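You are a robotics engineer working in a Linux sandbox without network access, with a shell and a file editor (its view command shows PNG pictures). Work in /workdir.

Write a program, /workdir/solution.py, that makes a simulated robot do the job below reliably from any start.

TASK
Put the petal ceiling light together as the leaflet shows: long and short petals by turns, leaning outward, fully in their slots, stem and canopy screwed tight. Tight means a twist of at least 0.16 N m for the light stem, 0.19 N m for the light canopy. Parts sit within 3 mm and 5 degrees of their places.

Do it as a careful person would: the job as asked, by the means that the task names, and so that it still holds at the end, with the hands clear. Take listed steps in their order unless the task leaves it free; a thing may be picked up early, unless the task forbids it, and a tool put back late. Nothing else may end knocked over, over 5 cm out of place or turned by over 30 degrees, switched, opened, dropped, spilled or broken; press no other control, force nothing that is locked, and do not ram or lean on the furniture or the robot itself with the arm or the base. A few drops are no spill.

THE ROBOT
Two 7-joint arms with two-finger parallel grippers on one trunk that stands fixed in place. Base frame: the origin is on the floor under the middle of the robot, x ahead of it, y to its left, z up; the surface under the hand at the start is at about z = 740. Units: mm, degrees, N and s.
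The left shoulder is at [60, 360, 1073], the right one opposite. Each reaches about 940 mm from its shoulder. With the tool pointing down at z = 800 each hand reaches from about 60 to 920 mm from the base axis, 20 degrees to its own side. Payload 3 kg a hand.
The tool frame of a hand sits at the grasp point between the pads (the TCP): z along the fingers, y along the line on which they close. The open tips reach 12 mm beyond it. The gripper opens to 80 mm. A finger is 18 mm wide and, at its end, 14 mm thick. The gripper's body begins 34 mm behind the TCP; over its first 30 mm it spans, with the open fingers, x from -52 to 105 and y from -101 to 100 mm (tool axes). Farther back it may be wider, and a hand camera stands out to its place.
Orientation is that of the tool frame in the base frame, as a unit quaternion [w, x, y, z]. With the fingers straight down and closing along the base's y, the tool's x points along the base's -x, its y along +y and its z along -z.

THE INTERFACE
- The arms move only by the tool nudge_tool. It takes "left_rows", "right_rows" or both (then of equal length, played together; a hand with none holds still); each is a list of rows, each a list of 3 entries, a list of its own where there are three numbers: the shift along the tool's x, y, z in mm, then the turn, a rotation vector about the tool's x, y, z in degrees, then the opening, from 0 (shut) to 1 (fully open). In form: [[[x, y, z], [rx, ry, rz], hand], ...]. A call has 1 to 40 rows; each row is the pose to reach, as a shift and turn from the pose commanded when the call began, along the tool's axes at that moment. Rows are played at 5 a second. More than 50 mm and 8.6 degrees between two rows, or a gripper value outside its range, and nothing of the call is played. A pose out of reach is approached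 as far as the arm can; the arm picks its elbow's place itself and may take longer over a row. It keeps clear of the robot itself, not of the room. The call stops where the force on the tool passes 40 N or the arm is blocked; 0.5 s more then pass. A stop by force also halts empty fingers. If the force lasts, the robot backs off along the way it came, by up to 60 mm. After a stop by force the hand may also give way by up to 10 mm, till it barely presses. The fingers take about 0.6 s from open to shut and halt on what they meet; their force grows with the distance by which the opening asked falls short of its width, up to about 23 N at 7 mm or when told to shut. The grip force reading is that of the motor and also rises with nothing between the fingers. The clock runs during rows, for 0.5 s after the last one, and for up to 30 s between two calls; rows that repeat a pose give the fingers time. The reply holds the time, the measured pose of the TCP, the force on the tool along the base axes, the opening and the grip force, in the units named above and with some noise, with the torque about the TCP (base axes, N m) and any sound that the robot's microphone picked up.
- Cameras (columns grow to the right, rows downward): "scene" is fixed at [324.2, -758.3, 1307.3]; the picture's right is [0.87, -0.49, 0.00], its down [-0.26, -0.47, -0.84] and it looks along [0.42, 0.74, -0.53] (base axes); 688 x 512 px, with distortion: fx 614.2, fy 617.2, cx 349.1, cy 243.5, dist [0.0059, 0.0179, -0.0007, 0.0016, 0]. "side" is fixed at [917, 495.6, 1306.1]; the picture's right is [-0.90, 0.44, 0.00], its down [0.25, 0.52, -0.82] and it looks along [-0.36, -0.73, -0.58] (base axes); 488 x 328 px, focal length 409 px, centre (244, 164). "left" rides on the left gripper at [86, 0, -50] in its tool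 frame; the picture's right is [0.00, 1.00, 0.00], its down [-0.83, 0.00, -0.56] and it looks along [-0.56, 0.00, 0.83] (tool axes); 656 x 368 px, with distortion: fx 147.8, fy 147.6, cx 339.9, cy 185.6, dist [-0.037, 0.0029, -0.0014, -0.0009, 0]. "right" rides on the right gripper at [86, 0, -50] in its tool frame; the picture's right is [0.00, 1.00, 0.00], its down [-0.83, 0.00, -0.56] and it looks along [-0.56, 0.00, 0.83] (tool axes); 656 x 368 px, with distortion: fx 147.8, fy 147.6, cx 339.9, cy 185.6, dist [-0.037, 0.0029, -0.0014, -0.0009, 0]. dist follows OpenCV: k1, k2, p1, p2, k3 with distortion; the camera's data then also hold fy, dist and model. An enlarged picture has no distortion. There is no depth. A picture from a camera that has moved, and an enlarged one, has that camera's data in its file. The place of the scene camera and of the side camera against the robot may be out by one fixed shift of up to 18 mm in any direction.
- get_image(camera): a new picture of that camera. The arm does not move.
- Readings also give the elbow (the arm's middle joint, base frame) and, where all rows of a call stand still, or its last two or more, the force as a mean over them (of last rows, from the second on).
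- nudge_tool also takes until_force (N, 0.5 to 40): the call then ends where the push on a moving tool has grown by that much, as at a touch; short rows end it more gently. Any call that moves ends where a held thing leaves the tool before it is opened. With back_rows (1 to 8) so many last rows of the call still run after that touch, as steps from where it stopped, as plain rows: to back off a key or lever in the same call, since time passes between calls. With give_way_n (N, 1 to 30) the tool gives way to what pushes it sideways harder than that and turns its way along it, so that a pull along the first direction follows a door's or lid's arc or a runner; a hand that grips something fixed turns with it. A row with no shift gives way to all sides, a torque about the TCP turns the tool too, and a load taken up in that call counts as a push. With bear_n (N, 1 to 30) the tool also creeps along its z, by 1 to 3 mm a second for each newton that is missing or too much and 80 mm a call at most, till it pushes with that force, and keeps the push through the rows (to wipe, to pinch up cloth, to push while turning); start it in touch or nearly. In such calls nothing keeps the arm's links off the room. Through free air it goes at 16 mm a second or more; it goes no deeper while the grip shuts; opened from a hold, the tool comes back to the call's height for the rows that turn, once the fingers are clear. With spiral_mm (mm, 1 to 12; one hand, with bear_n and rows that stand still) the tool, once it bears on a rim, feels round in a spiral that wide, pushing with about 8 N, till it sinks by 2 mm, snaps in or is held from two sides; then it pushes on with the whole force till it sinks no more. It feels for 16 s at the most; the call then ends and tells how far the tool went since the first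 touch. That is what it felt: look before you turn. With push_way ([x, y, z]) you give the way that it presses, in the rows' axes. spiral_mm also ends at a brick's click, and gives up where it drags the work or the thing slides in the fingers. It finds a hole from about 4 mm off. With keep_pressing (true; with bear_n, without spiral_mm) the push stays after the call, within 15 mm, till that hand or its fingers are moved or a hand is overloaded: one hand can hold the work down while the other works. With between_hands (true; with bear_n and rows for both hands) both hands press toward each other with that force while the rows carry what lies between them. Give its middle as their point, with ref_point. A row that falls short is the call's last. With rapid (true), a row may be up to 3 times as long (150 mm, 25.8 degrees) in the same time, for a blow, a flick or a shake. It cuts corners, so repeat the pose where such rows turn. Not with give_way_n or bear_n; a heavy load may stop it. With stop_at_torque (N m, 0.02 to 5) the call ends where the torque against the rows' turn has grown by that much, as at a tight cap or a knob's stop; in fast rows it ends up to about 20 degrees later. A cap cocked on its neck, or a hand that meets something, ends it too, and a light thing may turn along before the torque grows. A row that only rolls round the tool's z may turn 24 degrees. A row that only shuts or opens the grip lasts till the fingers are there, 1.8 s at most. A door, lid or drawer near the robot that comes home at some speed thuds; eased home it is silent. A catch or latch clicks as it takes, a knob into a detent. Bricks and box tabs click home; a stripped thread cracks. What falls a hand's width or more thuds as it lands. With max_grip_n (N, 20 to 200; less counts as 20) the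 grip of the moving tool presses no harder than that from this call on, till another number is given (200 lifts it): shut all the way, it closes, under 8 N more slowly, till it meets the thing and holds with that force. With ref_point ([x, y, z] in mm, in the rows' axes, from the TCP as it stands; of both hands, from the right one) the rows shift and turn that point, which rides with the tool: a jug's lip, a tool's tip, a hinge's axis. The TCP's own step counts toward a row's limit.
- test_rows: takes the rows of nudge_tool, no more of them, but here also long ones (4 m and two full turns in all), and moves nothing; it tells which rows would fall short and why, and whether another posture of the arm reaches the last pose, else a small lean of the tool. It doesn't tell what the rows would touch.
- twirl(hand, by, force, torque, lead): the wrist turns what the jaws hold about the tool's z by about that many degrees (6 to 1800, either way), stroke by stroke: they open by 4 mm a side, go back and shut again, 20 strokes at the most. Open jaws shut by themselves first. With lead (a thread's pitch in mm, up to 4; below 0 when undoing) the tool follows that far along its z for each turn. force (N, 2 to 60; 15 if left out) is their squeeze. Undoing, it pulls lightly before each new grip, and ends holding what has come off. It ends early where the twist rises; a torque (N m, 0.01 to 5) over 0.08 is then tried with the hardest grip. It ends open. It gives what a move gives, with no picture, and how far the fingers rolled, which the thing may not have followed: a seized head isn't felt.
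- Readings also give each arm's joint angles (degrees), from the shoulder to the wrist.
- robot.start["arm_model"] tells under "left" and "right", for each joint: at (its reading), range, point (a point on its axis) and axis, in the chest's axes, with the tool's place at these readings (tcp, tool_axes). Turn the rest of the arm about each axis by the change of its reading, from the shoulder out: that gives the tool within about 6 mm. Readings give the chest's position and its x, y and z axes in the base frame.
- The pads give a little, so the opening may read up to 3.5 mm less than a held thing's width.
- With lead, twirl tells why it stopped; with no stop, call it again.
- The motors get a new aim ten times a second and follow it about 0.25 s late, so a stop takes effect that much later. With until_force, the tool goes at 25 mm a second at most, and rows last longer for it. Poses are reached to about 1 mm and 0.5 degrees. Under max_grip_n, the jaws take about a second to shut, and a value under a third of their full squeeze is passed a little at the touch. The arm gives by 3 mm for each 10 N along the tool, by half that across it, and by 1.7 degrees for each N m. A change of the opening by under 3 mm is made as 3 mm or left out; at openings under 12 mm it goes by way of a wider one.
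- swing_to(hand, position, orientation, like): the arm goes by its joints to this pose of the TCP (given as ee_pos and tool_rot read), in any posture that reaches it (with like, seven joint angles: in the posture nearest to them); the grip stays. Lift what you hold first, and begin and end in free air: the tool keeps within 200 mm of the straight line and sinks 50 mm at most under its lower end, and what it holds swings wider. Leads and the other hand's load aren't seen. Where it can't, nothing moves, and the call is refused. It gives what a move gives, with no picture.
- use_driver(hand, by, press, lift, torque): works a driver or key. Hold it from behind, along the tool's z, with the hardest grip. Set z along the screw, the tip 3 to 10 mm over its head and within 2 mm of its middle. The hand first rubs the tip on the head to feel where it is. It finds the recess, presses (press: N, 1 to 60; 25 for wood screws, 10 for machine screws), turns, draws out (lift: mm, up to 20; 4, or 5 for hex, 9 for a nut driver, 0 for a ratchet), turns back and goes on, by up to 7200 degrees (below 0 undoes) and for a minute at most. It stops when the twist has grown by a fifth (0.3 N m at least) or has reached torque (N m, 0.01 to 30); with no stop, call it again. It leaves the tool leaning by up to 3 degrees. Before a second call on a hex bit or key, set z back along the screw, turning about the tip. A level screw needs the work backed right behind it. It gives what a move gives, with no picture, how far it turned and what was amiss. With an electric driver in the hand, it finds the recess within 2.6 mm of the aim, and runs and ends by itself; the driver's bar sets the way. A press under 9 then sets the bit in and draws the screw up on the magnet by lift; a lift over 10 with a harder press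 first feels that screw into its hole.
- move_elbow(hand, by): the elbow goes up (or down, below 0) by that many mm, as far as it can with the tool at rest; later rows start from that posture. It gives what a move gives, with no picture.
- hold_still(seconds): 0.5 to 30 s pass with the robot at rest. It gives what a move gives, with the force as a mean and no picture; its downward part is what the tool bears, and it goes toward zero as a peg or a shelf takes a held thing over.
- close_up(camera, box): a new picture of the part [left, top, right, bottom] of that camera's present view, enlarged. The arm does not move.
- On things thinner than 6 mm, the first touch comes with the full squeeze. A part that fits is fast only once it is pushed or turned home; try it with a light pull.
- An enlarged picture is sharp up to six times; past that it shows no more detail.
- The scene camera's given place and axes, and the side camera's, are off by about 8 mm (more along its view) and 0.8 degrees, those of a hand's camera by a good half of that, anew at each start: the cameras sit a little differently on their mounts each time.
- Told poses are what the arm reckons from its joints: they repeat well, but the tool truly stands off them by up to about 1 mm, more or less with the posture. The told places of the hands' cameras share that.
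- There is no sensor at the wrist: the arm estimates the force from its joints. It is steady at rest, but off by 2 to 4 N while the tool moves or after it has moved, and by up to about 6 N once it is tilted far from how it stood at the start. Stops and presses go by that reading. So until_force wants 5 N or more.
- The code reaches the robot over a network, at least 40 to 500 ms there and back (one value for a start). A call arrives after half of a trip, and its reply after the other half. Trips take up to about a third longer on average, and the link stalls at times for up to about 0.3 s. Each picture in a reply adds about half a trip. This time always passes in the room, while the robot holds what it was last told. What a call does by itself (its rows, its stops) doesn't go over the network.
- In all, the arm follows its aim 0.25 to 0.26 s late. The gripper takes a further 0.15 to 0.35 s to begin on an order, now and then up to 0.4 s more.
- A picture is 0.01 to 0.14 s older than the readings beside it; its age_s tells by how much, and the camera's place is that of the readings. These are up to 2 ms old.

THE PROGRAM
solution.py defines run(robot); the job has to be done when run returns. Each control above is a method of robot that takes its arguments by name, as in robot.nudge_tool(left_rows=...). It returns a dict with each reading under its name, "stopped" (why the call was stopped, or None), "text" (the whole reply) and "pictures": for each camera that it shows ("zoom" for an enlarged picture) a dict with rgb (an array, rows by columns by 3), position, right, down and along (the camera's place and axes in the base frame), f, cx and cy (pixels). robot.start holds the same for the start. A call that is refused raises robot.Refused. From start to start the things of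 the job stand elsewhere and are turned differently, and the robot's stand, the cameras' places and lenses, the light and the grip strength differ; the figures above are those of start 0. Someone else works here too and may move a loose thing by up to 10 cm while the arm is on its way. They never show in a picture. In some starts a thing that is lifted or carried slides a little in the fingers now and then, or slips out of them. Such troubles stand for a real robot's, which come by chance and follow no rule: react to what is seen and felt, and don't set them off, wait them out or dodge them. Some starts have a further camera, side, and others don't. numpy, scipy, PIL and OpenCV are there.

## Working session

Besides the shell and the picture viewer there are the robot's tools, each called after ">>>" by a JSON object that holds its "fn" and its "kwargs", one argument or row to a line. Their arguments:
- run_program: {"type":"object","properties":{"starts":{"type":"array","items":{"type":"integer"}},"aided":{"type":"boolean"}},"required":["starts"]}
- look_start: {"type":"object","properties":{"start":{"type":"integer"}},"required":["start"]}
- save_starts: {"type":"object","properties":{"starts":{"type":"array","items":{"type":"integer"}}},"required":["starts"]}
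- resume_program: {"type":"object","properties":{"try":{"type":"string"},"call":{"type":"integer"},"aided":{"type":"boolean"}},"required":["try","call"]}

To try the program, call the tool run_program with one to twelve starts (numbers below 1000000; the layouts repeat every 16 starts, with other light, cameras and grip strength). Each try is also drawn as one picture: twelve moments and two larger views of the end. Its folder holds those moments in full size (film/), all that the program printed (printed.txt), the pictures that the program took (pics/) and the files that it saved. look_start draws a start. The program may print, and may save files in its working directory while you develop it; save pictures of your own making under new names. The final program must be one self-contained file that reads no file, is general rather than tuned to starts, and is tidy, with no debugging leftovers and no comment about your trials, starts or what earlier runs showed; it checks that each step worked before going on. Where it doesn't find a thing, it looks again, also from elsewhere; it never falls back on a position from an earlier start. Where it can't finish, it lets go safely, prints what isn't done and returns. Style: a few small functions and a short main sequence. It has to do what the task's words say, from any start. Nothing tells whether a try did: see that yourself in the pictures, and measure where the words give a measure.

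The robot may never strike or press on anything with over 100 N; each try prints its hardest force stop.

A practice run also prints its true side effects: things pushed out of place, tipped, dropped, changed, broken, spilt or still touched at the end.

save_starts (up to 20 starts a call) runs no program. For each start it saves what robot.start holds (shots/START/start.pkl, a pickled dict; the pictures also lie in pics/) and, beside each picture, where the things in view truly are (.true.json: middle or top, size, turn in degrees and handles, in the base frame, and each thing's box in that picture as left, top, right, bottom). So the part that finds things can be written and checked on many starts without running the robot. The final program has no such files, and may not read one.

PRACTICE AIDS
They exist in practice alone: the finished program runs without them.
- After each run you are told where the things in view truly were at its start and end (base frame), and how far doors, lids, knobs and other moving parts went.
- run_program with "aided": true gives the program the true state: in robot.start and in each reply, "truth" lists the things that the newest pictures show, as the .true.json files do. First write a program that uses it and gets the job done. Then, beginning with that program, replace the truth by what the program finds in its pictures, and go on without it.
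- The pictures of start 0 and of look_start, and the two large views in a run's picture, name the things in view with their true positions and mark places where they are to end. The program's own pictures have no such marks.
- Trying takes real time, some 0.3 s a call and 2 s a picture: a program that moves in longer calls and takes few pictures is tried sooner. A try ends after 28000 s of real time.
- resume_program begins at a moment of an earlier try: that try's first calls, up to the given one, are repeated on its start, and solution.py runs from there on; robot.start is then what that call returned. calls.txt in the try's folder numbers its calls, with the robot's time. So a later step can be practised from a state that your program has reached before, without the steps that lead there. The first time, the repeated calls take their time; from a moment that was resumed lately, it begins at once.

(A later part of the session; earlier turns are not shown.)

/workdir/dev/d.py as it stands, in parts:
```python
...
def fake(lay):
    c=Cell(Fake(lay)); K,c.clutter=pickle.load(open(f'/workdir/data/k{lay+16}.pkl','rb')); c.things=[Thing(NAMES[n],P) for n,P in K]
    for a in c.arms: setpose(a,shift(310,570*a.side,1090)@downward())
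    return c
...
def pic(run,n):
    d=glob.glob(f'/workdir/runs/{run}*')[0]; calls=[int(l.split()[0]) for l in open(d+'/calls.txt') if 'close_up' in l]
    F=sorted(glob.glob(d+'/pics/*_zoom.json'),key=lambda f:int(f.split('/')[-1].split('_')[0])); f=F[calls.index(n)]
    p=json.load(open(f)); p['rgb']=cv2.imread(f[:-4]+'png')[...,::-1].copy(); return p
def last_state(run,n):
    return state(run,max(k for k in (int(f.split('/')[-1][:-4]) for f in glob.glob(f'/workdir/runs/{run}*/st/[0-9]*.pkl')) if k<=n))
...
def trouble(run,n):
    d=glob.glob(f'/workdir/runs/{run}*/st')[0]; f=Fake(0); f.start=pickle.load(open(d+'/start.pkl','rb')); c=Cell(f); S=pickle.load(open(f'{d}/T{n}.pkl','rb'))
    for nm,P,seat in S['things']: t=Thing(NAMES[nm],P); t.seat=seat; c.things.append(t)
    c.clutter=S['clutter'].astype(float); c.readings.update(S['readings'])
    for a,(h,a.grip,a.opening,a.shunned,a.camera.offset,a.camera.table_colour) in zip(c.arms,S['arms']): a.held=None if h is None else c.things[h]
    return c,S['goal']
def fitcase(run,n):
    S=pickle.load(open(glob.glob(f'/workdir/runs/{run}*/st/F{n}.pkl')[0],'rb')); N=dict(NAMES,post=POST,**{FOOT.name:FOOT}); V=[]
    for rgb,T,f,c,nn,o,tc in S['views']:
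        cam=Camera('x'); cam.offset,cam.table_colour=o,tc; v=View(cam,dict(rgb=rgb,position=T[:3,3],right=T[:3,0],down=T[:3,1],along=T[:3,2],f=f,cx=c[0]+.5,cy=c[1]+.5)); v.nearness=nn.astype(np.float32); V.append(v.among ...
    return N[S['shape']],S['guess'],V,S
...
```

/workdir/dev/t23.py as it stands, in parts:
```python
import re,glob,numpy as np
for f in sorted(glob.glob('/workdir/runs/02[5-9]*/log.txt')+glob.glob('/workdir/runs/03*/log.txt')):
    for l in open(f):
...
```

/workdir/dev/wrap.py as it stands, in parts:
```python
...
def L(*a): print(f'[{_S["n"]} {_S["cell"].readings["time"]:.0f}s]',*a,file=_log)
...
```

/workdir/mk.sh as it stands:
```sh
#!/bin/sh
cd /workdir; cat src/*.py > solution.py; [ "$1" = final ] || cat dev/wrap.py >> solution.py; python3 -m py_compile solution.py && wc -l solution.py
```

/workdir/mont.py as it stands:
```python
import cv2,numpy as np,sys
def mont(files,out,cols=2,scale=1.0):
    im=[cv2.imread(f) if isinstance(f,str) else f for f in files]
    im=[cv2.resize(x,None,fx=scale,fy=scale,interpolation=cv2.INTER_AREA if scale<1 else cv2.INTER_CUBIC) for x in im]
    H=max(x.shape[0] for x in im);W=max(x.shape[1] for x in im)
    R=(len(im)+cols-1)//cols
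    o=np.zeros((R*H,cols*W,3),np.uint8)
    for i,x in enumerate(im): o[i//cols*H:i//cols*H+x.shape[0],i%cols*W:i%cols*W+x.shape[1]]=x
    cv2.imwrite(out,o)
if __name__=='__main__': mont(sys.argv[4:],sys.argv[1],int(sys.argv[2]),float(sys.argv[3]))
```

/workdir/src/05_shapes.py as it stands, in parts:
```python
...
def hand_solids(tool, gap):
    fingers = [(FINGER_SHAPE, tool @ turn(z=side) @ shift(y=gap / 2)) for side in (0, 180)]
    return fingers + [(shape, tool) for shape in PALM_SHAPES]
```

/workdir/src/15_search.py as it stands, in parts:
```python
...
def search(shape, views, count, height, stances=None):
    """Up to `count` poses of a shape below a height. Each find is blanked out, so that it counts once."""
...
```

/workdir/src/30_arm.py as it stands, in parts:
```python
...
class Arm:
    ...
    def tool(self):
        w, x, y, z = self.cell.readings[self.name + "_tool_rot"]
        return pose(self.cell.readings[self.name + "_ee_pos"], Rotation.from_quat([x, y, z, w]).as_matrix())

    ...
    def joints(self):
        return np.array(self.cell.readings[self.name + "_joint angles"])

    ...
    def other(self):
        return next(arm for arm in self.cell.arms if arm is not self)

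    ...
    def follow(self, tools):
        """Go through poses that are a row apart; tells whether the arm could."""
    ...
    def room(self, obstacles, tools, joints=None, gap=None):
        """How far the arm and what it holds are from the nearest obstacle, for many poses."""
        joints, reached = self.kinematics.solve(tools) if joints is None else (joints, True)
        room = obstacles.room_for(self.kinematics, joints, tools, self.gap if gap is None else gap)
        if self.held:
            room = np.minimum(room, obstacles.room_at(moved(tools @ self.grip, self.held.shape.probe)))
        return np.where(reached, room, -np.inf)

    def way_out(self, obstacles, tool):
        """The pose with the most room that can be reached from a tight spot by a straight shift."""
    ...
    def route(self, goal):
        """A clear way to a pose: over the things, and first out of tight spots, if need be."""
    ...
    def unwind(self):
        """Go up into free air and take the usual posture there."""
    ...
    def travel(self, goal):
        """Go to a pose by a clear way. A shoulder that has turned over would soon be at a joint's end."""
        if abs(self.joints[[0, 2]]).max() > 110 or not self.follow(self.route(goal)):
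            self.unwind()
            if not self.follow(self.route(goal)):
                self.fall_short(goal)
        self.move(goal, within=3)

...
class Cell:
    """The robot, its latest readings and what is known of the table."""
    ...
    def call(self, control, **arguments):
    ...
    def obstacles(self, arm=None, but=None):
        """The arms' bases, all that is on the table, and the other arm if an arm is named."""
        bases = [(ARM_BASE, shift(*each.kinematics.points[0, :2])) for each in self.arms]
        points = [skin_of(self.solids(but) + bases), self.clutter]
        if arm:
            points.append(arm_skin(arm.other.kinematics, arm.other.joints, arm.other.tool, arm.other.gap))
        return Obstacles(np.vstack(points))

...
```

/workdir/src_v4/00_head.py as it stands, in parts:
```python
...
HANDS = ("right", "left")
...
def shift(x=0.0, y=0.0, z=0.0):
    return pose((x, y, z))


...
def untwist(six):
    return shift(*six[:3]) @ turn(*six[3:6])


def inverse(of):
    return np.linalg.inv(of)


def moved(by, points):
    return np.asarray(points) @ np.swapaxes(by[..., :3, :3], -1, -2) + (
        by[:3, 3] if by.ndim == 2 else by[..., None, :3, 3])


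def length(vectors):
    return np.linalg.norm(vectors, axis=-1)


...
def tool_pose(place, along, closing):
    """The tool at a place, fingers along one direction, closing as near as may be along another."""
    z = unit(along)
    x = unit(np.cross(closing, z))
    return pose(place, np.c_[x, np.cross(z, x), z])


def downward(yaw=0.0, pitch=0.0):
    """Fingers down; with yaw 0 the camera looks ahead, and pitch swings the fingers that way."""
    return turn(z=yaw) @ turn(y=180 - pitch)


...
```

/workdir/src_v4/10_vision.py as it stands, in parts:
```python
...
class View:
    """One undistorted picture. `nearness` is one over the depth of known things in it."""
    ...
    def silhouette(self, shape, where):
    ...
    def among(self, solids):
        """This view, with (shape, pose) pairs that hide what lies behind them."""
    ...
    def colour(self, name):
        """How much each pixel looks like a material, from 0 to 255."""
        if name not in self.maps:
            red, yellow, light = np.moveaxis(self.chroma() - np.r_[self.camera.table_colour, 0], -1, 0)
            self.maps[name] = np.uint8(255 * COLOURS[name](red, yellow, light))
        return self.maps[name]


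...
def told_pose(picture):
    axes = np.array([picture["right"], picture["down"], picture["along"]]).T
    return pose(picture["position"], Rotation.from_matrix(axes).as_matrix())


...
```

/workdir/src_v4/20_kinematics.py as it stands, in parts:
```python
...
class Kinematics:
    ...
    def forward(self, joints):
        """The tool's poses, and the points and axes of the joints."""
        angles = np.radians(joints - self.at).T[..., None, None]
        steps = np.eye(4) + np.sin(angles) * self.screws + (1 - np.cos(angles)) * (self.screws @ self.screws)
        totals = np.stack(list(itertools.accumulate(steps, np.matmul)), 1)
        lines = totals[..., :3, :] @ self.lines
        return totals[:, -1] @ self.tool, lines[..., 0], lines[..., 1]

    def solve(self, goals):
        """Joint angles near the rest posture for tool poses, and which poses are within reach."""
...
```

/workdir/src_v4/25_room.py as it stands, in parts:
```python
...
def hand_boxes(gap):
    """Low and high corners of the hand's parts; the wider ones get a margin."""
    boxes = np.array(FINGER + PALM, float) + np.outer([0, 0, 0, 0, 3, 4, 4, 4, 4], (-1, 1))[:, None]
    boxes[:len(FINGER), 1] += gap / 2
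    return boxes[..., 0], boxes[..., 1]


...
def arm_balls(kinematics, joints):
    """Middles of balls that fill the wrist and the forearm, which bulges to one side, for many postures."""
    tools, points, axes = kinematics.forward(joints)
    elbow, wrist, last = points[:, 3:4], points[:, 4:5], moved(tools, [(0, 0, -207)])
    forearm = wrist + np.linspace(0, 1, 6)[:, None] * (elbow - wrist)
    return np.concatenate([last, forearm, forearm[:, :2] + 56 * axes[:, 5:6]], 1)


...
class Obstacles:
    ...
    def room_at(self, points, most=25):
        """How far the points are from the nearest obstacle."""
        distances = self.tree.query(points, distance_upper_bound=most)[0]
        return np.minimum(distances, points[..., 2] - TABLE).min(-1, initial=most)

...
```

```bash
cd /workdir/dev; cat > t24.py <<'EOF'
from d import *
import re,os
def coverage(shape, where, views):
    return sum(((view.colour(shape.colour) / 255 - 0.35) * view.silhouette(shape, where))[view.nearness == 0].sum() for view in views)
cases=[]
for f in sorted(glob.glob('/workdir/runs/02[7-9]*/log.txt')+glob.glob('/workdir/runs/03*/log.txt')):
    run=f.split('/')[-2]
    for l in open(f):
        m=re.search(r'^\[(\d+) .*held (\w+) (0) (True) \[(.*?)\] s(\S+) gap(\S+) truth\[(.*?)\]',l)
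        if m and os.path.exists(f'/workdir/runs/{run}/st/F{int(m[1])-1}.pkl'):
            d=np.array(m[5].split(),float); T=np.array(m[8].split(),float); cases.append((run,int(m[1]),m[2],float(m[7]),d,T))
print(len(cases))
for run,n,hand,gap,d,T in cases:
    try: shape,guess,V,S=fitcase(run,n-1)
    except Exception as e: continue
    if length(d[:3])<4 and length(d[3:])<8: continue
    c=last_state(run,n); a=c.arms[HANDS.index(hand)]; p=pic(run,n); tool=told_pose(p)@inverse(a.mount)
    v=View(V[0].camera,p).among(hand_solids(tool,gap)[:3])
    new=guess@shift(*shape.middle)@untwist(d)@shift(*-shape.middle)
    print(run,n,shape.name[:5],round(length(d[:3])),round(length(d[3:])),'err',round(length(T)),'cov',*[round(coverage(shape,w,[v])) for w in(guess,S['where'],new)],round(S['sup'],2))
EOF
python3 t24.py
```

```text
80
027_start67 386 short 2 15 err 1 cov 10112 10743 11742 0.53
027_start67 458 short 22 61 err 29 cov 127 37 -710 0.41
027_start71 324 short 5 5 err 1 cov 2369 2723 2935 0.47
027_start76 913 long  6 15 err 1 cov 4728 7364 7350 0.56
027_start78 348 short 2 16 err 1 cov 10421 12581 12788 0.5
028_start109 254 stem 1 12 err 2 cov 2812 2765 2798 0.52
028_start96 305 stem 1 12 err 2 cov 2657 2657 2659 0.57
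028_start96 326 stem 8 8 err 1 cov 2688 2793 2932 0.55
029_start114 673 long  4 15 err 1 cov 977 1385 1406 0.58
029_start114 778 stem 9 2 err 16 cov 918 892 1337 0.42
029_start114 783 stem 6 1 err 9 cov 579 539 641 0.56
029_start116 615 long  9 2 err 3 cov 1114 1420 1297 0.57
029_start120 642 long  6 3 err 3 cov 5144 5994 6000 0.62
029_start121 760 long  24 17 err 4 cov 11217 11682 13583 0.29
029_start123 446 short 4 20 err 2 cov 2233 2349 2507 0.43
029_start127 293 short 4 9 err 2 cov 3068 3134 3284 0.53
029_start127 610 long  4 15 err 1 cov 20991 23546 23899 0.53
029_start127 942 stem 4 2 err 3 cov 2563 2601 2592 0.49
030_start131 457 short 25 67 err 31 cov 41 74 -578 0.44
030_start131 472 short 13 7 err 18 cov -809 -452 242 0.1
030_start135 386 short 3 12 err 3 cov 2698 2796 2851 0.55
030_start140 1021 long  7 15 err 2 cov 4948 8868 8982 0.55
030_start142 134 canop 4 8 err 5 cov 7758 7716 7437 0.36
030_start142 388 short 2 12 err 2 cov 3228 3442 3518 0.53
030_start142 739 stem 37 38 err 38 cov 911 895 1277 0.6
030_start142 744 stem 4 12 err 37 cov 1344 1342 1335 0.58
```

```bash
cd /workdir/dev; sed -i "s/    print(run,n,shape.name\[:5\].*/    print(run,n,shape.name[:5],round(length(d[:3])),round(length(d[3:])),'err',round(length(T)),'fill',*[round(fill(shape,w,[v]),2) for w in(guess,S['where'],new)],'n',*[len(outline(v,shape,w)[0]) for w in(guess,S['where'],new)],'shown',*[v.shows(moved(w,shape.probe)).mean().round(2) for w in(guess,new)],round(S['sup'],2))/" t24.py; python3 t24.py
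```

```text
80
027_start67 386 short 2 15 err 1 fill 0.83 0.84 0.83 n 95 96 94 shown 0.95 0.92 0.53
027_start67 458 short 22 61 err 29 fill 0.04 0.02 0.0 n 36 38 52 shown 0.2 0.36 0.41
027_start71 324 short 5 5 err 1 fill 0.46 0.46 0.64 n 77 81 80 shown 0.88 0.89 0.47
027_start76 913 long  6 15 err 1 fill 0.37 0.56 0.53 n 115 118 115 shown 0.88 0.86 0.56
027_start78 348 short 2 16 err 1 fill 0.84 0.86 0.85 n 94 94 92 shown 0.95 0.93 0.5
028_start109 254 stem 1 12 err 2 fill 0.65 0.61 0.63 n 129 132 124 shown 0.9 0.87 0.52
028_start96 305 stem 1 12 err 2 fill 0.64 0.64 0.63 n 109 107 109 shown 0.8 0.79 0.57
028_start96 326 stem 8 8 err 1 fill 0.8 0.8 0.77 n 150 153 157 shown 0.96 0.96 0.55
029_start114 673 long  4 15 err 1 fill 0.25 0.29 0.29 n 122 116 117 shown 0.74 0.76 0.58
029_start114 778 stem 9 2 err 16 fill 0.49 0.48 0.54 n 154 151 140 shown 0.87 0.88 0.42
029_start114 783 stem 6 1 err 9 fill 0.37 0.38 0.38 n 139 135 134 shown 0.88 0.88 0.56
029_start116 615 long  9 2 err 3 fill 0.38 0.42 0.4 n 40 31 26 shown 0.46 0.4 0.57
029_start120 642 long  6 3 err 3 fill 0.58 0.66 0.66 n 134 134 134 shown 0.97 0.97 0.62
029_start121 760 long  24 17 err 4 fill 0.38 0.44 0.8 n 81 82 98 shown 0.61 0.82 0.29
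029_start123 446 short 4 20 err 2 fill 0.54 0.55 0.68 n 54 58 59 shown 0.82 0.84 0.43
029_start127 293 short 4 9 err 2 fill 0.35 0.38 0.86 n 63 62 62 shown 0.86 0.85 0.53
029_start127 610 long  4 15 err 1 fill 0.49 0.48 0.48 n 81 85 82 shown 0.62 0.61 0.53
029_start127 942 stem 4 2 err 3 fill 0.68 0.56 0.56 n 163 163 161 shown 0.95 0.97 0.49
030_start131 457 short 25 67 err 31 fill 0.03 0.04 0.0 n 31 33 53 shown 0.16 0.31 0.44
030_start131 472 short 13 7 err 18 fill 0.0 0.01 0.15 n 53 52 27 shown 0.33 0.22 0.1
030_start135 386 short 3 12 err 3 fill 0.56 0.61 0.72 n 58 57 55 shown 0.86 0.84 0.55
030_start140 1021 long  7 15 err 2 fill 0.3 0.53 0.51 n 115 107 102 shown 0.86 0.82 0.55
030_start142 134 canop 4 8 err 5 fill 0.84 0.85 0.78 n 80 81 184 shown 0.98 0.98 0.36
030_start142 388 short 2 12 err 2 fill 0.73 0.6 0.76 n 60 58 56 shown 0.85 0.84 0.53
030_start142 739 stem 37 38 err 38 fill 0.32 0.33 0.57 n 131 130 44 shown 0.98 0.98 0.6
030_start142 744 stem 4 12 err 37 fill 0.59 0.56 0.51 n 82 43 43 shown 0.98 0.94 0.58
```

```bash
cd /workdir/dev; cat > t.py <<'EOF'
from d import *
for run,n in(('030_start142',747),('030_start142',748),('030_start142',933)):
    c,goal=trouble(run,n); a=c.arms[0]
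    print(n,'tool',a.tool[:3,3],a.tool[:3,2],a.tool[:3,0],'goal',goal[:3,3],goal[:3,2],goal[:3,0])
    print(' joints',a.joints,'mine',a.kinematics.solve(a.tool)[0][0],'goal',a.kinematics.solve(goal)[0][0]); print(' pts',a.kinematics.forward(a.joints[None])[1][0].round()[[0,3,4,6]].tolist(),'mine',a.kinematics.forward(a.kinematics.solve(a.tool)[0])[1][0].round()[[3,4]].tolist(), c.readings['right_contact_force'])
    print(' balls',arm_balls(a.kinematics,a.joints[None])[0].round().tolist())
    print(' left',a.other.tool[:3,3],a.other.tool[:3,2])
print(a.kinematics.low,a.kinematics.high)
EOF
python3 t.py; grep -E '^ *(745|746|747|748|932|933) ' ../runs/030_start142/calls.txt | cut -c1-200; grep -h "stop .*blocked\|stop .*force" ../runs/02[5-9]*/log.txt ../runs/03*/log.txt | grep -v "as much\|until" | cut -c1-150 | head -20
```

```text
747 tool [ 530.2 -340.6  971. ] [-0.13  0.92 -0.38] [ 0.1  -0.37 -0.92] goal [ 545.85 -322.3   961.19] [-0.1   0.95 -0.29] [ 0.2  -0.27 -0.94]
 joints [  88.1  -53.6 -101.3  130.4   12.9   62.  -116. ] mine [ -14.53   14.37   -4.39  125.76   56.45   89.16 -147.94] goal [ -16.67   18.58   -0.81  123.88   61.26   90.22 -156.21]
 pts [[60.0, -360.0, 1073.0], [132.0, -626.0, 1247.0], [475.0, -528.0, 1083.0], [543.0, -432.0, 1009.0]] mine [[212.0, -406.0, 1359.0], [503.0, -510.0, 1117.0]] [-0.4, -3.5, -0.1]
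 balls [[557.0, -530.0, 1050.0], [475.0, -528.0, 1083.0], [406.0, -548.0, 1116.0], [338.0, -567.0, 1149.0], [269.0, -587.0, 1182.0], [201.0, -607.0, 1215.0], [132.0, -626.0, 1247.0], [494.0, -505.0, 1130.0], [426.0, -525.0, 1163.0]]
 left [ 554.1 -194.7  987.9] [-0.33 -0.92 -0.22]
748 tool [ 528.9 -340.8  972.6] [-0.12  0.91 -0.39] [ 0.09 -0.38 -0.92] goal [ 310. -570. 1090.] [ 0.  0. -1.] [-1.  0. -0.]
 joints [  87.6  -53.2 -100.9  130.8   13.    61.8 -115.5] mine [ -14.22   13.81   -4.73  126.17   56.41   88.93 -147.44] goal [-23.72 -43.02 -14.36 153.39 -10.43  69.05 -30.54]
 pts [[60.0, -360.0, 1073.0], [130.0, -625.0, 1250.0], [473.0, -528.0, 1085.0], [541.0, -432.0, 1011.0]] mine [[209.0, -405.0, 1360.0], [501.0, -509.0, 1119.0]] [-1.5, -4.0, -0.4]
 balls [[555.0, -530.0, 1052.0], [473.0, -528.0, 1085.0], [404.0, -547.0, 1118.0], [336.0, -567.0, 1151.0], [267.0, -586.0, 1184.0], [199.0, -606.0, 1217.0], [130.0, -625.0, 1250.0], [492.0, -505.0, 1132.0], [424.0, -524.0, 1165.0]]
 left [ 554.  -194.8  987.9] [-0.33 -0.92 -0.22]
933 tool [ 404.5 -390.3 1007.5] [-0.23  0.8  -0.56] [-0.82 -0.47 -0.34] goal [ 458.3  -313.94  987.52] [-0.17  0.97 -0.17] [-0.69 -0.24 -0.68]
 joints [ 58.3 -55.6 -81.8 144.6  -3.4  74.3 -41.5] mine [ -8.51  -7.31 -17.82 141.77  36.43  89.02 -80.85] goal [ -13.13    9.56   -8.07  136.48   59.45   99.05 -105.26]
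 pts [[60.0, -360.0, 1073.0], [-4.0, -619.0, 1261.0], [367.0, -563.0, 1146.0], [428.0, -470.0, 1064.0]] mine [[94.0, -390.0, 1396.0], [394.0, -529.0, 1184.0]] [-0.2, -3.7, -1.0]
 balls [[452.0, -555.0, 1123.0], [367.0, -563.0, 1146.0], [293.0, -575.0, 1169.0], [219.0, -586.0, 1192.0], [145.0, -597.0, 1215.0], [70.0, -608.0, 1238.0], [-4.0, -619.0, 1261.0], [375.0, -530.0, 1190.0], [301.0, -541.0, 1213.0]]
 left [ 495.8 -196.7  977.4] [ 0.16 -0.97 -0.2 ]
[-154.  -89. -154.   51. -154.  -25. -203.] [154.  89. 154. 166. 154. 171. 113.]
745 1581.8 s nudge_tool
746 1586.6 s nudge_tool
747 1588.2 s nudge_tool
748 1589.3 s nudge_tool
932 2011.1 s nudge_tool
933 2015.6 s nudge_tool
[773 1652s]   stop nudge_tool ['right_rows'] stopped in row 1 (right hand): the arm was blocked (forearm on something outside); the commanded pose is 
[829 1776s]   stop nudge_tool ['right_rows'] stopped in row 1 (right hand): the arm was blocked (forearm on something outside); the commanded pose is 
[886 1905s]   stop nudge_tool ['right_rows'] stopped in row 5 (right hand): the arm was blocked (forearm on something outside); the commanded pose is 
[941 2028s]   stop nudge_tool ['right_rows'] stopped in row 5 (right hand): the arm was blocked (forearm on something outside); the commanded pose is 
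[998 2159s]   stop nudge_tool ['right_rows'] stopped in row 5 (right hand): the arm was blocked (forearm on something outside); the commanded pose is 
[1053 2280s]   stop nudge_tool ['right_rows'] stopped in row 5 (right hand): the arm was blocked (forearm on something outside); the commanded pose is
[85 196s]   stop nudge_tool ['right_rows'] stopped in row 14 (right hand): the arm was blocked (hand on something outside); the commanded pose is now 
[747 1588s]   stop nudge_tool ['right_rows'] stopped in row 5 (right hand): the arm was blocked; the commanded pose is now the measured one
[748 1589s]   stop nudge_tool ['right_rows'] stopped in row 2 (right hand): the arm was blocked; the commanded pose is now the measured one
[933 2016s]   stop nudge_tool ['right_rows'] stopped in row 15 (right hand): the arm was blocked (forearm on something outside); the commanded pose is
```

```bash
cd /workdir/dev; grep -l "stop .*blocked" ../runs/02[3-9]*/log.txt ../runs/03*/log.txt; cat > t.py <<'EOF'
from d import *
import re
c=fake(0); E=[]
for f in sorted(glob.glob('/workdir/runs/029*/log.txt')+glob.glob('/workdir/runs/03*/log.txt')):
    n=0
    for l in open(f):
        m=re.search(r'UNWIND (\w+) \[(.*?)\]',l)
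        if m: a=c.arms[HANDS.index(m[1])]; j=np.array(m[2].split(),float); T,P,A=a.kinematics.forward(j[None]); E.append((a.side,*P[0,3],*T[0,:3,3])); n+=1
    print(n,end=' ')
E=np.array(E).round(); print(len(E))
u,k=np.unique((E/60).round(),axis=0,return_index=True); print(E[k].astype(int))
a=c.arms[0]; print(a.kinematics.points,a.kinematics.axes,a.kinematics.at); print(c.readings['right_elbow'])
EOF
python3 t.py
```

```text
../runs/027_start78/log.txt
../runs/028_start100/log.txt
../runs/030_start142/log.txt
2 4 2 1 1 1 2 2 3 2 5 2 0 4 3 4 38
[[  -1 -160 -555 1216  311 -570 1090]
 [  -1 -161 -554 1215  310 -569 1090]
 [  -1 -165 -519 1248  310 -569 1089]
 [   1 -165  499 1265  309  570 1089]
 [   1 -160  563 1204  308  569 1091]
 [   1 -161  552 1217  310  570 1090]
 [   1 -164  517 1252  311  569 1091]
 [   1   89  142 1314  408 -219 1014]
 [   1   61  157 1329  309  568 1089]
 [   1   60  162 1333  311  570 1090]
 [  -1  115 -474 1374  525 -153 1048]
 [  -1  145 -183 1334  546  -60 1039]
 [   1   95  140 1312  310  570 1090]
 [   1  131  135 1299  462 -149  891]
 [  -1  166 -264 1367  548 -283  900]
 [  -1  177 -158 1301  588  111 1030]
 [  -1  219 -509 1317  659 -421  955]
 [  -1  264 -256 1306  710 -421 1034]
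 [  -1  238 -247 1323  692 -306  959]
 [  -1  251 -168 1255  608  122 1000]
 [   1  226  534 1294  546  165  918]
 [   1  280  236 1280  736  380 1025]
 [   1  317  443 1257  520 -100 1048]
 [  -1  339 -524 1117  591  -29  935]
 [  -1  347 -490 1160  538   86 1047]
 [  -1  373 -449 1104  593   75  938]
 [  -1  356 -403 1205  609   99 1028]
 [  -1  340 -407 1235  470  105  920]
 [   1  368  363 1181  553  -65 1005]
 [   1  361  441 1169  601 -103 1051]]
[[  60.14 -360.18 1073.1 ]
 [  60.14 -360.18 1073.1 ]
 [ -60.85 -373.52 1364.7 ]
 [  13.54 -356.89 1396.3 ]
 [ 344.82 -296.36 1194.1 ]
 [ 344.82 -296.36 1194.1 ]
 [ 431.61 -281.73 1087.1 ]] [[ 0.    0.    1.  ]
 [-0.11  0.99  0.  ]
 [-0.38 -0.04  0.92]
 [-0.2   0.98 -0.04]
 [ 0.72  0.12 -0.68]
 [-0.17  0.99  0.  ]
 [ 0.    0.   -1.  ]] [  6.27 -22.65   5.85 155.68   3.09  46.88   9.53]
[14.0, -357.1, 1395.9]
```

View /workdir/runs/030_start142/film.png

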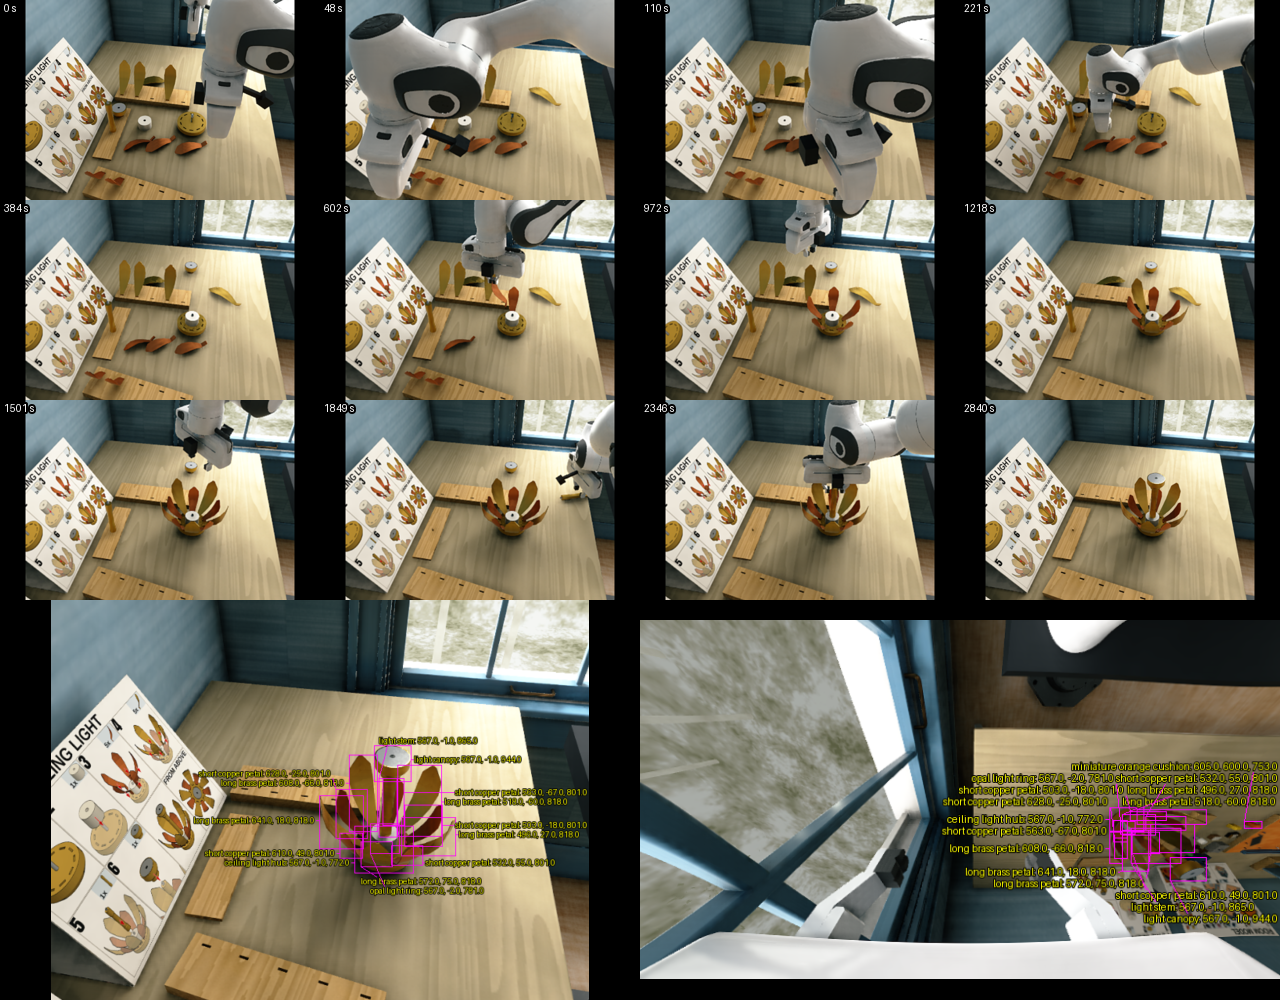

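```bash
cd /workdir
cat > dev/extra.py <<'EOF'
def run(robot):
    cell=Cell(robot); R,Lf=cell.arms
    def show(a,tag):
        j=a.kinematics.solve(a.tool)[0]; e=a.kinematics.forward(j)[1][0,3]
        L(tag,a.tool[:3,3].round(),'elbow',np.round(cell.readings[a.name+'_elbow']),'mine',e.round(),a.joints.round())
    def go(a,goal,fix,n=5):
        T=a.route(goal)
        for k in range(0,len(T),n):
            a.follow(T[k:k+n]); show(a,'  go')
            e=a.kinematics.forward(a.kinematics.solve(a.tool)[0])[1][0,3]
            if fix and length(e-cell.readings[a.name+'_elbow'])>80:
                r=cell.call('move_elbow',hand=a.name,by=150); show(a,'  FIX'); L([l for l in r['text'].split('\n') if not l.startswith(('left_','right_','time','chest'))])
    park=shift(310,-570,1090)@downward()
    Lf.park()
    for fix in(0,1):
        L('fix',fix)
        go(R,park,fix)
        for z,x,p in(((-.1,.95,-.29),(.2,-.27,-.94),(546,-322,961)),):
            go(R,tool_pose(p,z,np.cross(z,x)),fix); L('there')
            go(R,park,fix); L('parked')
        R.unwind()
EOF
./mk.sh
```

```text
2303 solution.py
```

>>> {"fn": "run_program", "kwargs": {
  "starts": [22],
  "aided": true
}}

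```text
start 22: the program ran to its end; ended at 58 s after 32 calls; force stops 0; side effects: none; picture: runs/031_start22/film.png
truly, at the start (base frame, mm): ceiling light hub middle [361.0, -302.0, 772.0], turned -71.0 degrees; long brass petal middle [472.0, -326.0, 753.0], turned -107.0 degrees; long brass petal middle [515.0, -267.0, 813.0], turned -75.0 degrees; long brass petal middle [575.0, -251.0, 813.0], turned -75.0 degrees; long brass petal middle [635.0, -432.0, 746.0], turned -50.0 degrees; long brass petal middle [695.0, -220.0, 813.0], turned -75.0 degrees; short copper petal middle [735.0, 119.0, 797.0], turned 93.0 degrees; short copper petal middle [673.0, 115.0, 797.0], turned 93.0 degrees; short copper petal middle [611.0, 111.0, 797.0], turned 93.0 degrees; short copper petal middle [549.0, 107.0, 797.0], turned 93.0 degrees; short copper petal middle [547.0, -38.0, 746.0], turned -24.0 degrees; opal light ring middle [690.0, -15.0, 755.0], turned 144.0 degrees; light stem middle [785.0, -102.0, 817.0], turned 91.0 degrees; light canopy middle [797.0, -175.0, 766.0], turned -175.0 degrees; copper petal block middle [611.0, 114.0, 751.0], turned 93.0 degrees; brass petal block middle [573.0, -243.0, 751.0], turned -75.0 degrees
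truly, at the end (base frame, mm): ceiling light hub middle [361.0, -302.0, 772.0], turned -71.0 degrees; long brass petal middle [472.0, -326.0, 753.0], turned -107.0 degrees; long brass petal middle [515.0, -267.0, 813.0], turned -75.0 degrees; long brass petal middle [575.0, -251.0, 813.0], turned -75.0 degrees; long brass petal middle [635.0, -432.0, 746.0], turned -50.0 degrees; long brass petal middle [695.0, -220.0, 813.0], turned -75.0 degrees; short copper petal middle [735.0, 119.0, 797.0], turned 93.0 degrees; short copper petal middle [673.0, 115.0, 797.0], turned 93.0 degrees; short copper petal middle [611.0, 111.0, 797.0], turned 93.0 degrees; short copper petal middle [549.0, 107.0, 797.0], turned 93.0 degrees; short copper petal middle [547.0, -38.0, 746.0], turned -24.0 degrees; opal light ring middle [690.0, -15.0, 755.0], turned 144.0 degrees; light stem middle [785.0, -102.0, 817.0], turned 91.0 degrees; light canopy middle [797.0, -175.0, 766.0], turned -175.0 degrees; miniature orange cushion middle [555.0, 450.0, 753.0], turned -92.0 degrees
calls 32 t58 cpu3 mem100 [0, 0, 0, 0, 0] []
```

```bash
cd /workdir; cat runs/031*/log.txt | sed -E 's/  +/ /g; s/\[ /[/g; s/\. / /g; s/\.\]/]/g' | cut -c1-200
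```

```text
[2 6s] fix 0
[3 8s] go [469 -441 1070] elbow [13 -364 1396] mine [13 -366 1396] [-5 -23 -6 142 -4 60 -8]
[4 10s] go [402 -516 1085] elbow [-43 -359 1383] mine [-40 -353 1384] [-11 -32 -12 147 -8 64 -17]
[5 12s] go [309 -570 1090] elbow [-106 -336 1353] mine [-92 -315 1358] [-18 -44 -20 153 -14 70 -27]
[6 13s] go [355 -530 1066] elbow [-57 -388 1377] mine [-39 -356 1384] [-5 -34 -27 147 -4 74 -48]
[7 15s] go [406 -482 1040] elbow [11 -418 1391] mine [30 -382 1398] [9 -22 -37 142 11 75 -75]
[8 16s] go [455 -427 1014] elbow [99 -407 1394] mine [107 -391 1395] [20 -7 -44 136 31 80 -106]
[9 18s] go [506 -368 985] elbow [192 -371 1371] mine [181 -399 1374] [20 11 -42 128 53 91 -138]
[10 20s] go [547 -323 961] elbow [249 -358 1339] mine [231 -413 1346] [15 22 -35 123 69 99 -160]
[10 20s] there
[11 21s] go [497 -380 990] elbow [176 -376 1378] mine [167 -397 1380] [21 8 -44 130 50 89 -132]
[12 23s] go [446 -437 1019] elbow [79 -414 1395] mine [91 -390 1397] [19 -10 -44 137 27 78 -99]
[13 25s] go [396 -491 1045] elbow [-4 -417 1388] mine [16 -378 1396] [7 -25 -36 143 7 75 -68]
[14 26s] go [347 -539 1071] elbow [-68 -382 1373] mine [-50 -350 1380] [-7 -36 -26 148 -7 73 -44]
[15 28s] go [310 -570 1090] elbow [-109 -341 1352] mine [-93 -315 1358] [-16 -45 -21 153 -15 70 -26]
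[15 28s] parked
[17 32s] UNWIND right [-16.2 -44.7 -20.9 153.2 -15 70.1 -26.5] [-1.5 -17.6 -2.9 123.1 -1.2 74.7 -3.9]
[17 32s] fix 1
[18 34s] go [460 -480 1151] elbow [-6 -366 1393] mine [-6 -365 1393] [-6 -26 -9 133 -5 73 -12]
[19 35s] go [381 -541 1123] elbow [-63 -362 1376] mine [-56 -346 1378] [-10 -36 -16 144 -11 71 -18]
[20 37s] go [310 -569 1090] elbow [-111 -345 1351] mine [-93 -315 1358] [-15 -45 -22 153 -16 70 -26]
[21 38s] go [355 -530 1066] elbow [-61 -398 1374] mine [-38 -357 1385] [-2 -34 -30 147 -6 74 -47]
[22 40s] go [405 -480 1041] elbow [7 -427 1388] mine [29 -381 1397] [13 -23 -40 142 9 75 -73]
[23 42s] go [457 -426 1013] elbow [98 -412 1393] mine [107 -391 1395] [25 -8 -49 136 31 79 -105]
[24 44s] go [507 -367 985] elbow [194 -365 1371] mine [180 -399 1374] [24 12 -47 128 54 92 -138]
[25 45s] go [546 -323 960] elbow [254 -345 1336] mine [231 -413 1346] [20 24 -41 123 70 102 -160]
[25 45s] there
[26 47s] go [497 -379 990] elbow [179 -371 1377] mine [168 -397 1379] [26 9 -50 130 50 90 -133]
[27 48s] go [446 -438 1019] elbow [76 -421 1393] mine [91 -390 1397] [24 -12 -49 137 25 78 -98]
[28 50s] go [395 -492 1045] elbow [-10 -430 1384] mine [17 -378 1396] [12 -26 -40 143 5 75 -66]
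[29 52s] go [347 -538 1070] elbow [-75 -395 1369] mine [-50 -350 1380] [-3 -37 -30 148 -9 73 -42]
[30 53s] go [310 -571 1090] elbow [-113 -350 1350] mine [-92 -316 1359] [-14 -45 -23 153 -17 71 -25]
[30 53s] parked
[32 58s] UNWIND right [-13.9 -45.2 -22.7 153 -17 70.7 -24.8] [1.3 -17.8 -5.5 123.1 -1.6 74.9 -3.5]
```

```bash
cd /workdir; cat > dev/extra.py <<'EOF'
def run(robot):
    cell=Cell(robot); R,Lf=cell.arms
    def show(a,tag):
        j=a.kinematics.solve(a.tool)[0]; e=a.kinematics.forward(j)[1][0,3]
        L(tag,a.tool[:3,3].round(1),'elbow',np.round(cell.readings[a.name+'_elbow']),'mine',e.round(),a.joints.round())
    def el(a,by):
        try: r=cell.call('move_elbow',hand=a.name,by=by); show(a,f'  by {by}'); L([l for l in r['text'].split('\n') if not l.startswith(('left_','right_','time','chest'))])
        except Trouble: pass
    R.park(); a=Lf
    z,x=np.array((-.1,-.95,-.29)),np.array((.2,.27,-.94))
    for goal in(shift(310,570,1090)@downward(),shift(700,100,950)@downward(),tool_pose((546,322,961),z,np.cross(z,x)),shift(450,-200,1000)@downward(-60)):
        a.travel(goal); show(a,'at')
        el(a,150); el(a,-50); el(a,150)
EOF
./mk.sh
```

```text
2303 solution.py
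```

>>> {"fn": "run_program", "kwargs": {
  "starts": [22]
}}

```text
start 22: the program ran to its end; ended at 51 s after 21 calls; force stops 0; side effects: none; picture: runs/032_start22/film.png
truly, at the start (base frame, mm): ceiling light hub middle [361.0, -302.0, 772.0], turned -71.0 degrees; long brass petal middle [472.0, -326.0, 753.0], turned -107.0 degrees; long brass petal middle [515.0, -267.0, 813.0], turned -75.0 degrees; long brass petal middle [575.0, -251.0, 813.0], turned -75.0 degrees; long brass petal middle [635.0, -432.0, 746.0], turned -50.0 degrees; long brass petal middle [695.0, -220.0, 813.0], turned -75.0 degrees; short copper petal middle [735.0, 119.0, 797.0], turned 93.0 degrees; short copper petal middle [673.0, 115.0, 797.0], turned 93.0 degrees; short copper petal middle [611.0, 111.0, 797.0], turned 93.0 degrees; short copper petal middle [549.0, 107.0, 797.0], turned 93.0 degrees; short copper petal middle [547.0, -38.0, 746.0], turned -24.0 degrees; opal light ring middle [690.0, -15.0, 755.0], turned 144.0 degrees; light stem middle [785.0, -102.0, 817.0], turned 91.0 degrees; light canopy middle [797.0, -175.0, 766.0], turned -175.0 degrees; copper petal block middle [611.0, 114.0, 751.0], turned 93.0 degrees; brass petal block middle [573.0, -243.0, 751.0], turned -75.0 degrees
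truly, at the end (base frame, mm): ceiling light hub middle [361.0, -302.0, 772.0], turned -71.0 degrees; long brass petal middle [472.0, -326.0, 753.0], turned -107.0 degrees; long brass petal middle [515.0, -267.0, 813.0], turned -75.0 degrees; long brass petal middle [575.0, -251.0, 813.0], turned -75.0 degrees; long brass petal middle [635.0, -432.0, 746.0], turned -50.0 degrees; long brass petal middle [695.0, -220.0, 813.0], turned -75.0 degrees; short copper petal middle [735.0, 119.0, 797.0], turned 93.0 degrees; short copper petal middle [673.0, 115.0, 797.0], turned 93.0 degrees; short copper petal middle [611.0, 111.0, 797.0], turned 93.0 degrees; short copper petal middle [549.0, 107.0, 797.0], turned 93.0 degrees; short copper petal middle [547.0, -38.0, 746.0], turned -24.0 degrees; opal light ring middle [690.0, -15.0, 755.0], turned 144.0 degrees; light stem middle [785.0, -102.0, 817.0], turned 91.0 degrees; light canopy middle [797.0, -175.0, 766.0], turned -175.0 degrees; brass petal block middle [573.0, -243.0, 751.0], turned -75.0 degrees; copper petal block middle [611.0, 114.0, 751.0], turned 93.0 degrees
calls 21 t51 cpu2 mem100 [0, 0, 0, 0, 0] []
```

```bash
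cd /workdir; cat runs/032*/log.txt | sed -E 's/  +/ /g; s/\[ /[/g; s/\. / /g; s/\.\]/]/g' | cut -c1-200
```

```text
[3 10s] at [309.6 569.6 1090.7] elbow [-124 367 1343] mine [-94 314 1358] [-9 -47 -26 153 -20 72 -21]
[4 11s] by 150 [310.3 569.5 1090.3] elbow [-91 313 1359] mine [-92 315 1358] [-24 -43 -14 154 -10 69 -31]
[4 11s] ['left hand out of reach, approached as far as the arm can: row 1']
[5 13s] by -50 [310.2 569.9 1090.6] elbow [-150 433 1312] mine [-93 315 1358] [6 -54 -38 152 -31 77 -11]
[5 13s] []
[6 14s] by 150 [310.1 569.9 1090.6] elbow [-98 323 1357] mine [-92 315 1358] [-21 -44 -16 153 -12 69 -29]
[6 14s] ['left hand out of reach, approached as far as the arm can: row 1']
[8 22s] at [700.2 99.9 951.6] elbow [288 293 1297] mine [284 283 1298] [12 32 12 91 -8 57 27]
[9 23s] by 150 [700.1 99.5 951.6] elbow [288 293 1297] mine [284 283 1298] [12 32 12 91 -8 57 27]
[9 23s] ['left hand out of reach, approached as far as the arm can: row 1']
[10 25s] by -50 [700.1 99.5 951.7] elbow [333 393 1249] mine [283 283 1299] [-22 49 59 89 -44 68 46]
[10 25s] []
[11 27s] by 150 [700.2 99.4 951.8] elbow [295 310 1294] mine [284 284 1299] [5 33 21 91 -13 58 30]
[11 27s] ['left hand out of reach, approached as far as the arm can: row 1']
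[13 34s] at [546.2 322 961 ] elbow [188 543 1311] mine [232 413 1346] [-74 34 61 126 41 71 -143]
[14 36s] by 150 [546.3 321.5 961.3] elbow [226 431 1345] mine [232 412 1346] [-29 19 12 124 59 87 -154]
[14 36s] ['left hand out of reach, approached as far as the arm can: row 1']
[15 38s] by -50 [545.9 321.7 960.9] elbow [179 567 1296] mine [232 412 1346] [-78 39 66 127 36 68 -139]
[15 38s] []
[16 40s] by 150 [546.3 321.4 961 ] elbow [214 466 1341] mine [232 412 1346] [-48 22 33 125 54 82 -151]
[16 40s] ['left hand out of reach, approached as far as the arm can: row 1']
[18 47s] at [450.8 -199.1 999.7] elbow [221 207 1312] mine [213 201 1314] [34 29 25 91 -14 63 3]
[19 48s] by 150 [450 -199.8 1000.4] elbow [221 207 1312] mine [213 202 1315] [34 29 25 91 -14 62 3]
[19 48s] ['left hand out of reach, approached as far as the arm can: row 1']
[20 50s] by -50 [450.5 -199.3 1000.2] elbow [299 252 1267] mine [213 202 1315] [8 46 64 89 -43 72 18]
[20 50s] []
[21 51s] by 150 [450.4 -199.4 1000.3] elbow [228 212 1310] mine [213 202 1315] [31 30 30 91 -16 63 4]
[21 51s] ['left hand out of reach, approached as far as the arm can: row 1']
```

```bash
cd /workdir; rm dev/extra.py; cd dev; cat > t25.py <<'EOF'
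from d import *
def parts_room(tool,gap,points):
    low,high=hand_boxes(gap); x,y,z=tool[:3,:3].T@points.T-(tool[:3,3]@tool[:3,:3])[:,None]; local=np.array([x,abs(y),z])
    return np.maximum(low[...,None]-local,local-high[...,None]).max(1).min(1)
for run,n,h in(('030_start133',493,1),('030_start133',547,0),('030_start133',697,1),('030_start133',973,1),('030_start134',672,1),('029_start112',179,None),('029_start121',657,None)):
    c,goal=trouble(run,n); a=c.arms[h] if h is not None else max(c.arms,key=lambda a:len(a.shunned)); ob=c.obstacles(a,but=a.held)
    print(run,n,a.name,'held',a.held and a.held.shape.name,'gap',a.gap,'tool',a.tool[:3,3].round(),a.tool[:3,2],'goal',goal[:3,3].round(),goal[:3,2])
    for nm,T in(('first',a.tool),('goal',goal)):
        j=a.kinematics.solve(T); print('  ',nm,a.room(ob,T[None]),j[1],'hand',parts_room(T,a.gap,ob.points).round(),'balls',ob.room_at(arm_balls(a.kinematics,j[0]),100).round()-72,'held',a.held and ob.room_at(moved(T@a.grip,a.held.shape.probe)).round(1))
        W=T
        for k in range(3): W2=a.way_out(ob,W); print('      out',(W2-W)[:3,3].round(),a.room(ob,W2[None]).round(1),end=''); W=W2
        print()
EOF
python3 t25.py
```

```text
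030_start133 493 left held None gap 0.0 tool [ 644.  -63. 1022.] [-0.35 -0.36 -0.87] goal [579. -82. 796.] [ 0.39 -0.12 -0.91]
   first [25.] [ True] hand [130. 132. 132. 131. 119. 126. 158. 109. 164.] balls [28.] held None
      out [  0.   0. 105.] [25.]      out [-32.  56. 113.] [25.]      out [-26.  15.  52.] [25.]
   goal [1.87] [ True] hand [ 4.  8. 11. 10.  2. 10. 37. 12. 48.] balls [28.] held None
      out [  0.   0. 130.] [25.]      out [  0.   0. 130.] [25.]      out [  0.   0. 130.] [25.]
030_start133 547 right held None gap 0.0 tool [ 537. -145. 1022.] [ 0.43  0.25 -0.86] goal [577. -99. 800.] [ 0.36 -0.45 -0.81]
   first [25.] [ True] hand [155. 163. 171. 178. 166. 191. 189. 179. 229.] balls [28.] held None
      out [  0.   0. 130.] [25.]      out [  0.   0. 130.] [25.]      out [  0.   0. 130.] [25.]
   goal [0.64] [ True] hand [ 1.  3.  2.  3.  3. 13. 28. 14. 41.] balls [28.] held None
      out [-32.  56. 113.] [25.]      out [  0.   0. 130.] [25.]      out [  0.   0. 130.] [25.]
030_start133 697 left held None gap 80.1 tool [ 644.  -63. 1022.] [-0.36 -0.36 -0.86] goal [538. -69. 802.] [ 0.59  0.52 -0.62]
   first [25.] [ True] hand [130. 133. 132. 132. 119. 125. 158. 108. 163.] balls [28.] held None
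      out [  0.   0. 105.] [25.]      out [-32.  56. 113.] [25.]      out [-26.  15.  52.] [25.]
   goal [1.79] [ True] hand [ 2. 10. 11. 11.  4. 15. 41. 34. 53.] balls [28.] held None
      out [-32.  56. 113.] [25.]      out [  0.   0. 130.] [25.]      out [  0.   0. 130.] [25.]
030_start133 973 left held short petal gap 36.4 tool [857. 196. 773.] [ 0.17  0.02 -0.99] goal [389.  17. 810.] [-0.02  0.17 -0.99]
   first [5.8] [ True] hand [11. 10.  9. 15. 21.  8. 13. 18. 22.] balls [28.] held 5.8
      out [0. 0. 0.] [5.8]      out [0. 0. 0.] [5.8]      out [0. 0. 0.] [5.8]
   goal [25.] [ True] hand [144. 144. 143. 143. 130. 121.  97. 169. 111.] balls [28.] held 25.0
      out [  0.   0. 130.] [25.]      out [  0.   0. 130.] [25.]      out [  0.   0. 130.] [25.]
030_start134 672 left held long petal gap 2.6 tool [ 597. -160. 1131.] [-0.18 -0.86 -0.48] goal [ 330. -403.  928.] [ 0.25 -0.04 -0.97]
   first [25.] [ True] hand [194. 200. 208. 209. 204. 219. 226. 166. 224.] balls [28.] held 25.0
      out [  0.   0. 130.] [25.]      out [  0.   0. 130.] [25.]      out [-12.   7.  24.] [25.]
   goal [1.03] [ True] hand [58. 61. 65. 74. 77. 26. 58. 92.  6.] balls [1.] held 16.7
      out [45. 79. 52.] [25.]      out [  0.   0. 105.] [25.]      out [ 32.  56. 113.] [25.]
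029_start112 179 left held None gap 22.4 tool [ 309.  569. 1222.] [ 0.  0. -1.] goal [513. 241. 970.] [-0.24 -0.82 -0.52]
   first [25.] [ True] hand [147. 147. 146. 144. 126. 137. 169. 120. 175.] balls [28.] held None
      out [  0.   0. 130.] [25.]      out [  0.   0. 130.] [25.]      out [-30.   0.  52.] [25.]
   goal [-0.05] [ True] hand [98. 97. 90. 76. 31. -0. 67. 79. 38.] balls [28.] held None
      out [  0.   0. 130.] [25.]      out [  0.   0. 130.] [25.]      out [  0.   0. 130.] [25.]
029_start121 657 right held None gap 0.0 tool [ 696. -112. 1008.] [-0.25  0.43 -0.87] goal [641. -60. 813.] [-0.5   0.44 -0.74]
   first [25.] [ True] hand [127. 128. 134. 143. 111. 113. 166. 120. 133.] balls [28.] held None
      out [  0.   0. 130.] [25.]      out [-32.  56. 113.] [25.]      out [-8.  0. 14.] [25.]
   goal [1.48] [ True] hand [ 2.  3.  6. 10.  1. 19. 30. 27. 48.] balls [28.] held None
      out [  0.   0. 130.] [25.]      out [  0.   0. 130.] [25.]      out [  0.   0. 130.] [25.]
```

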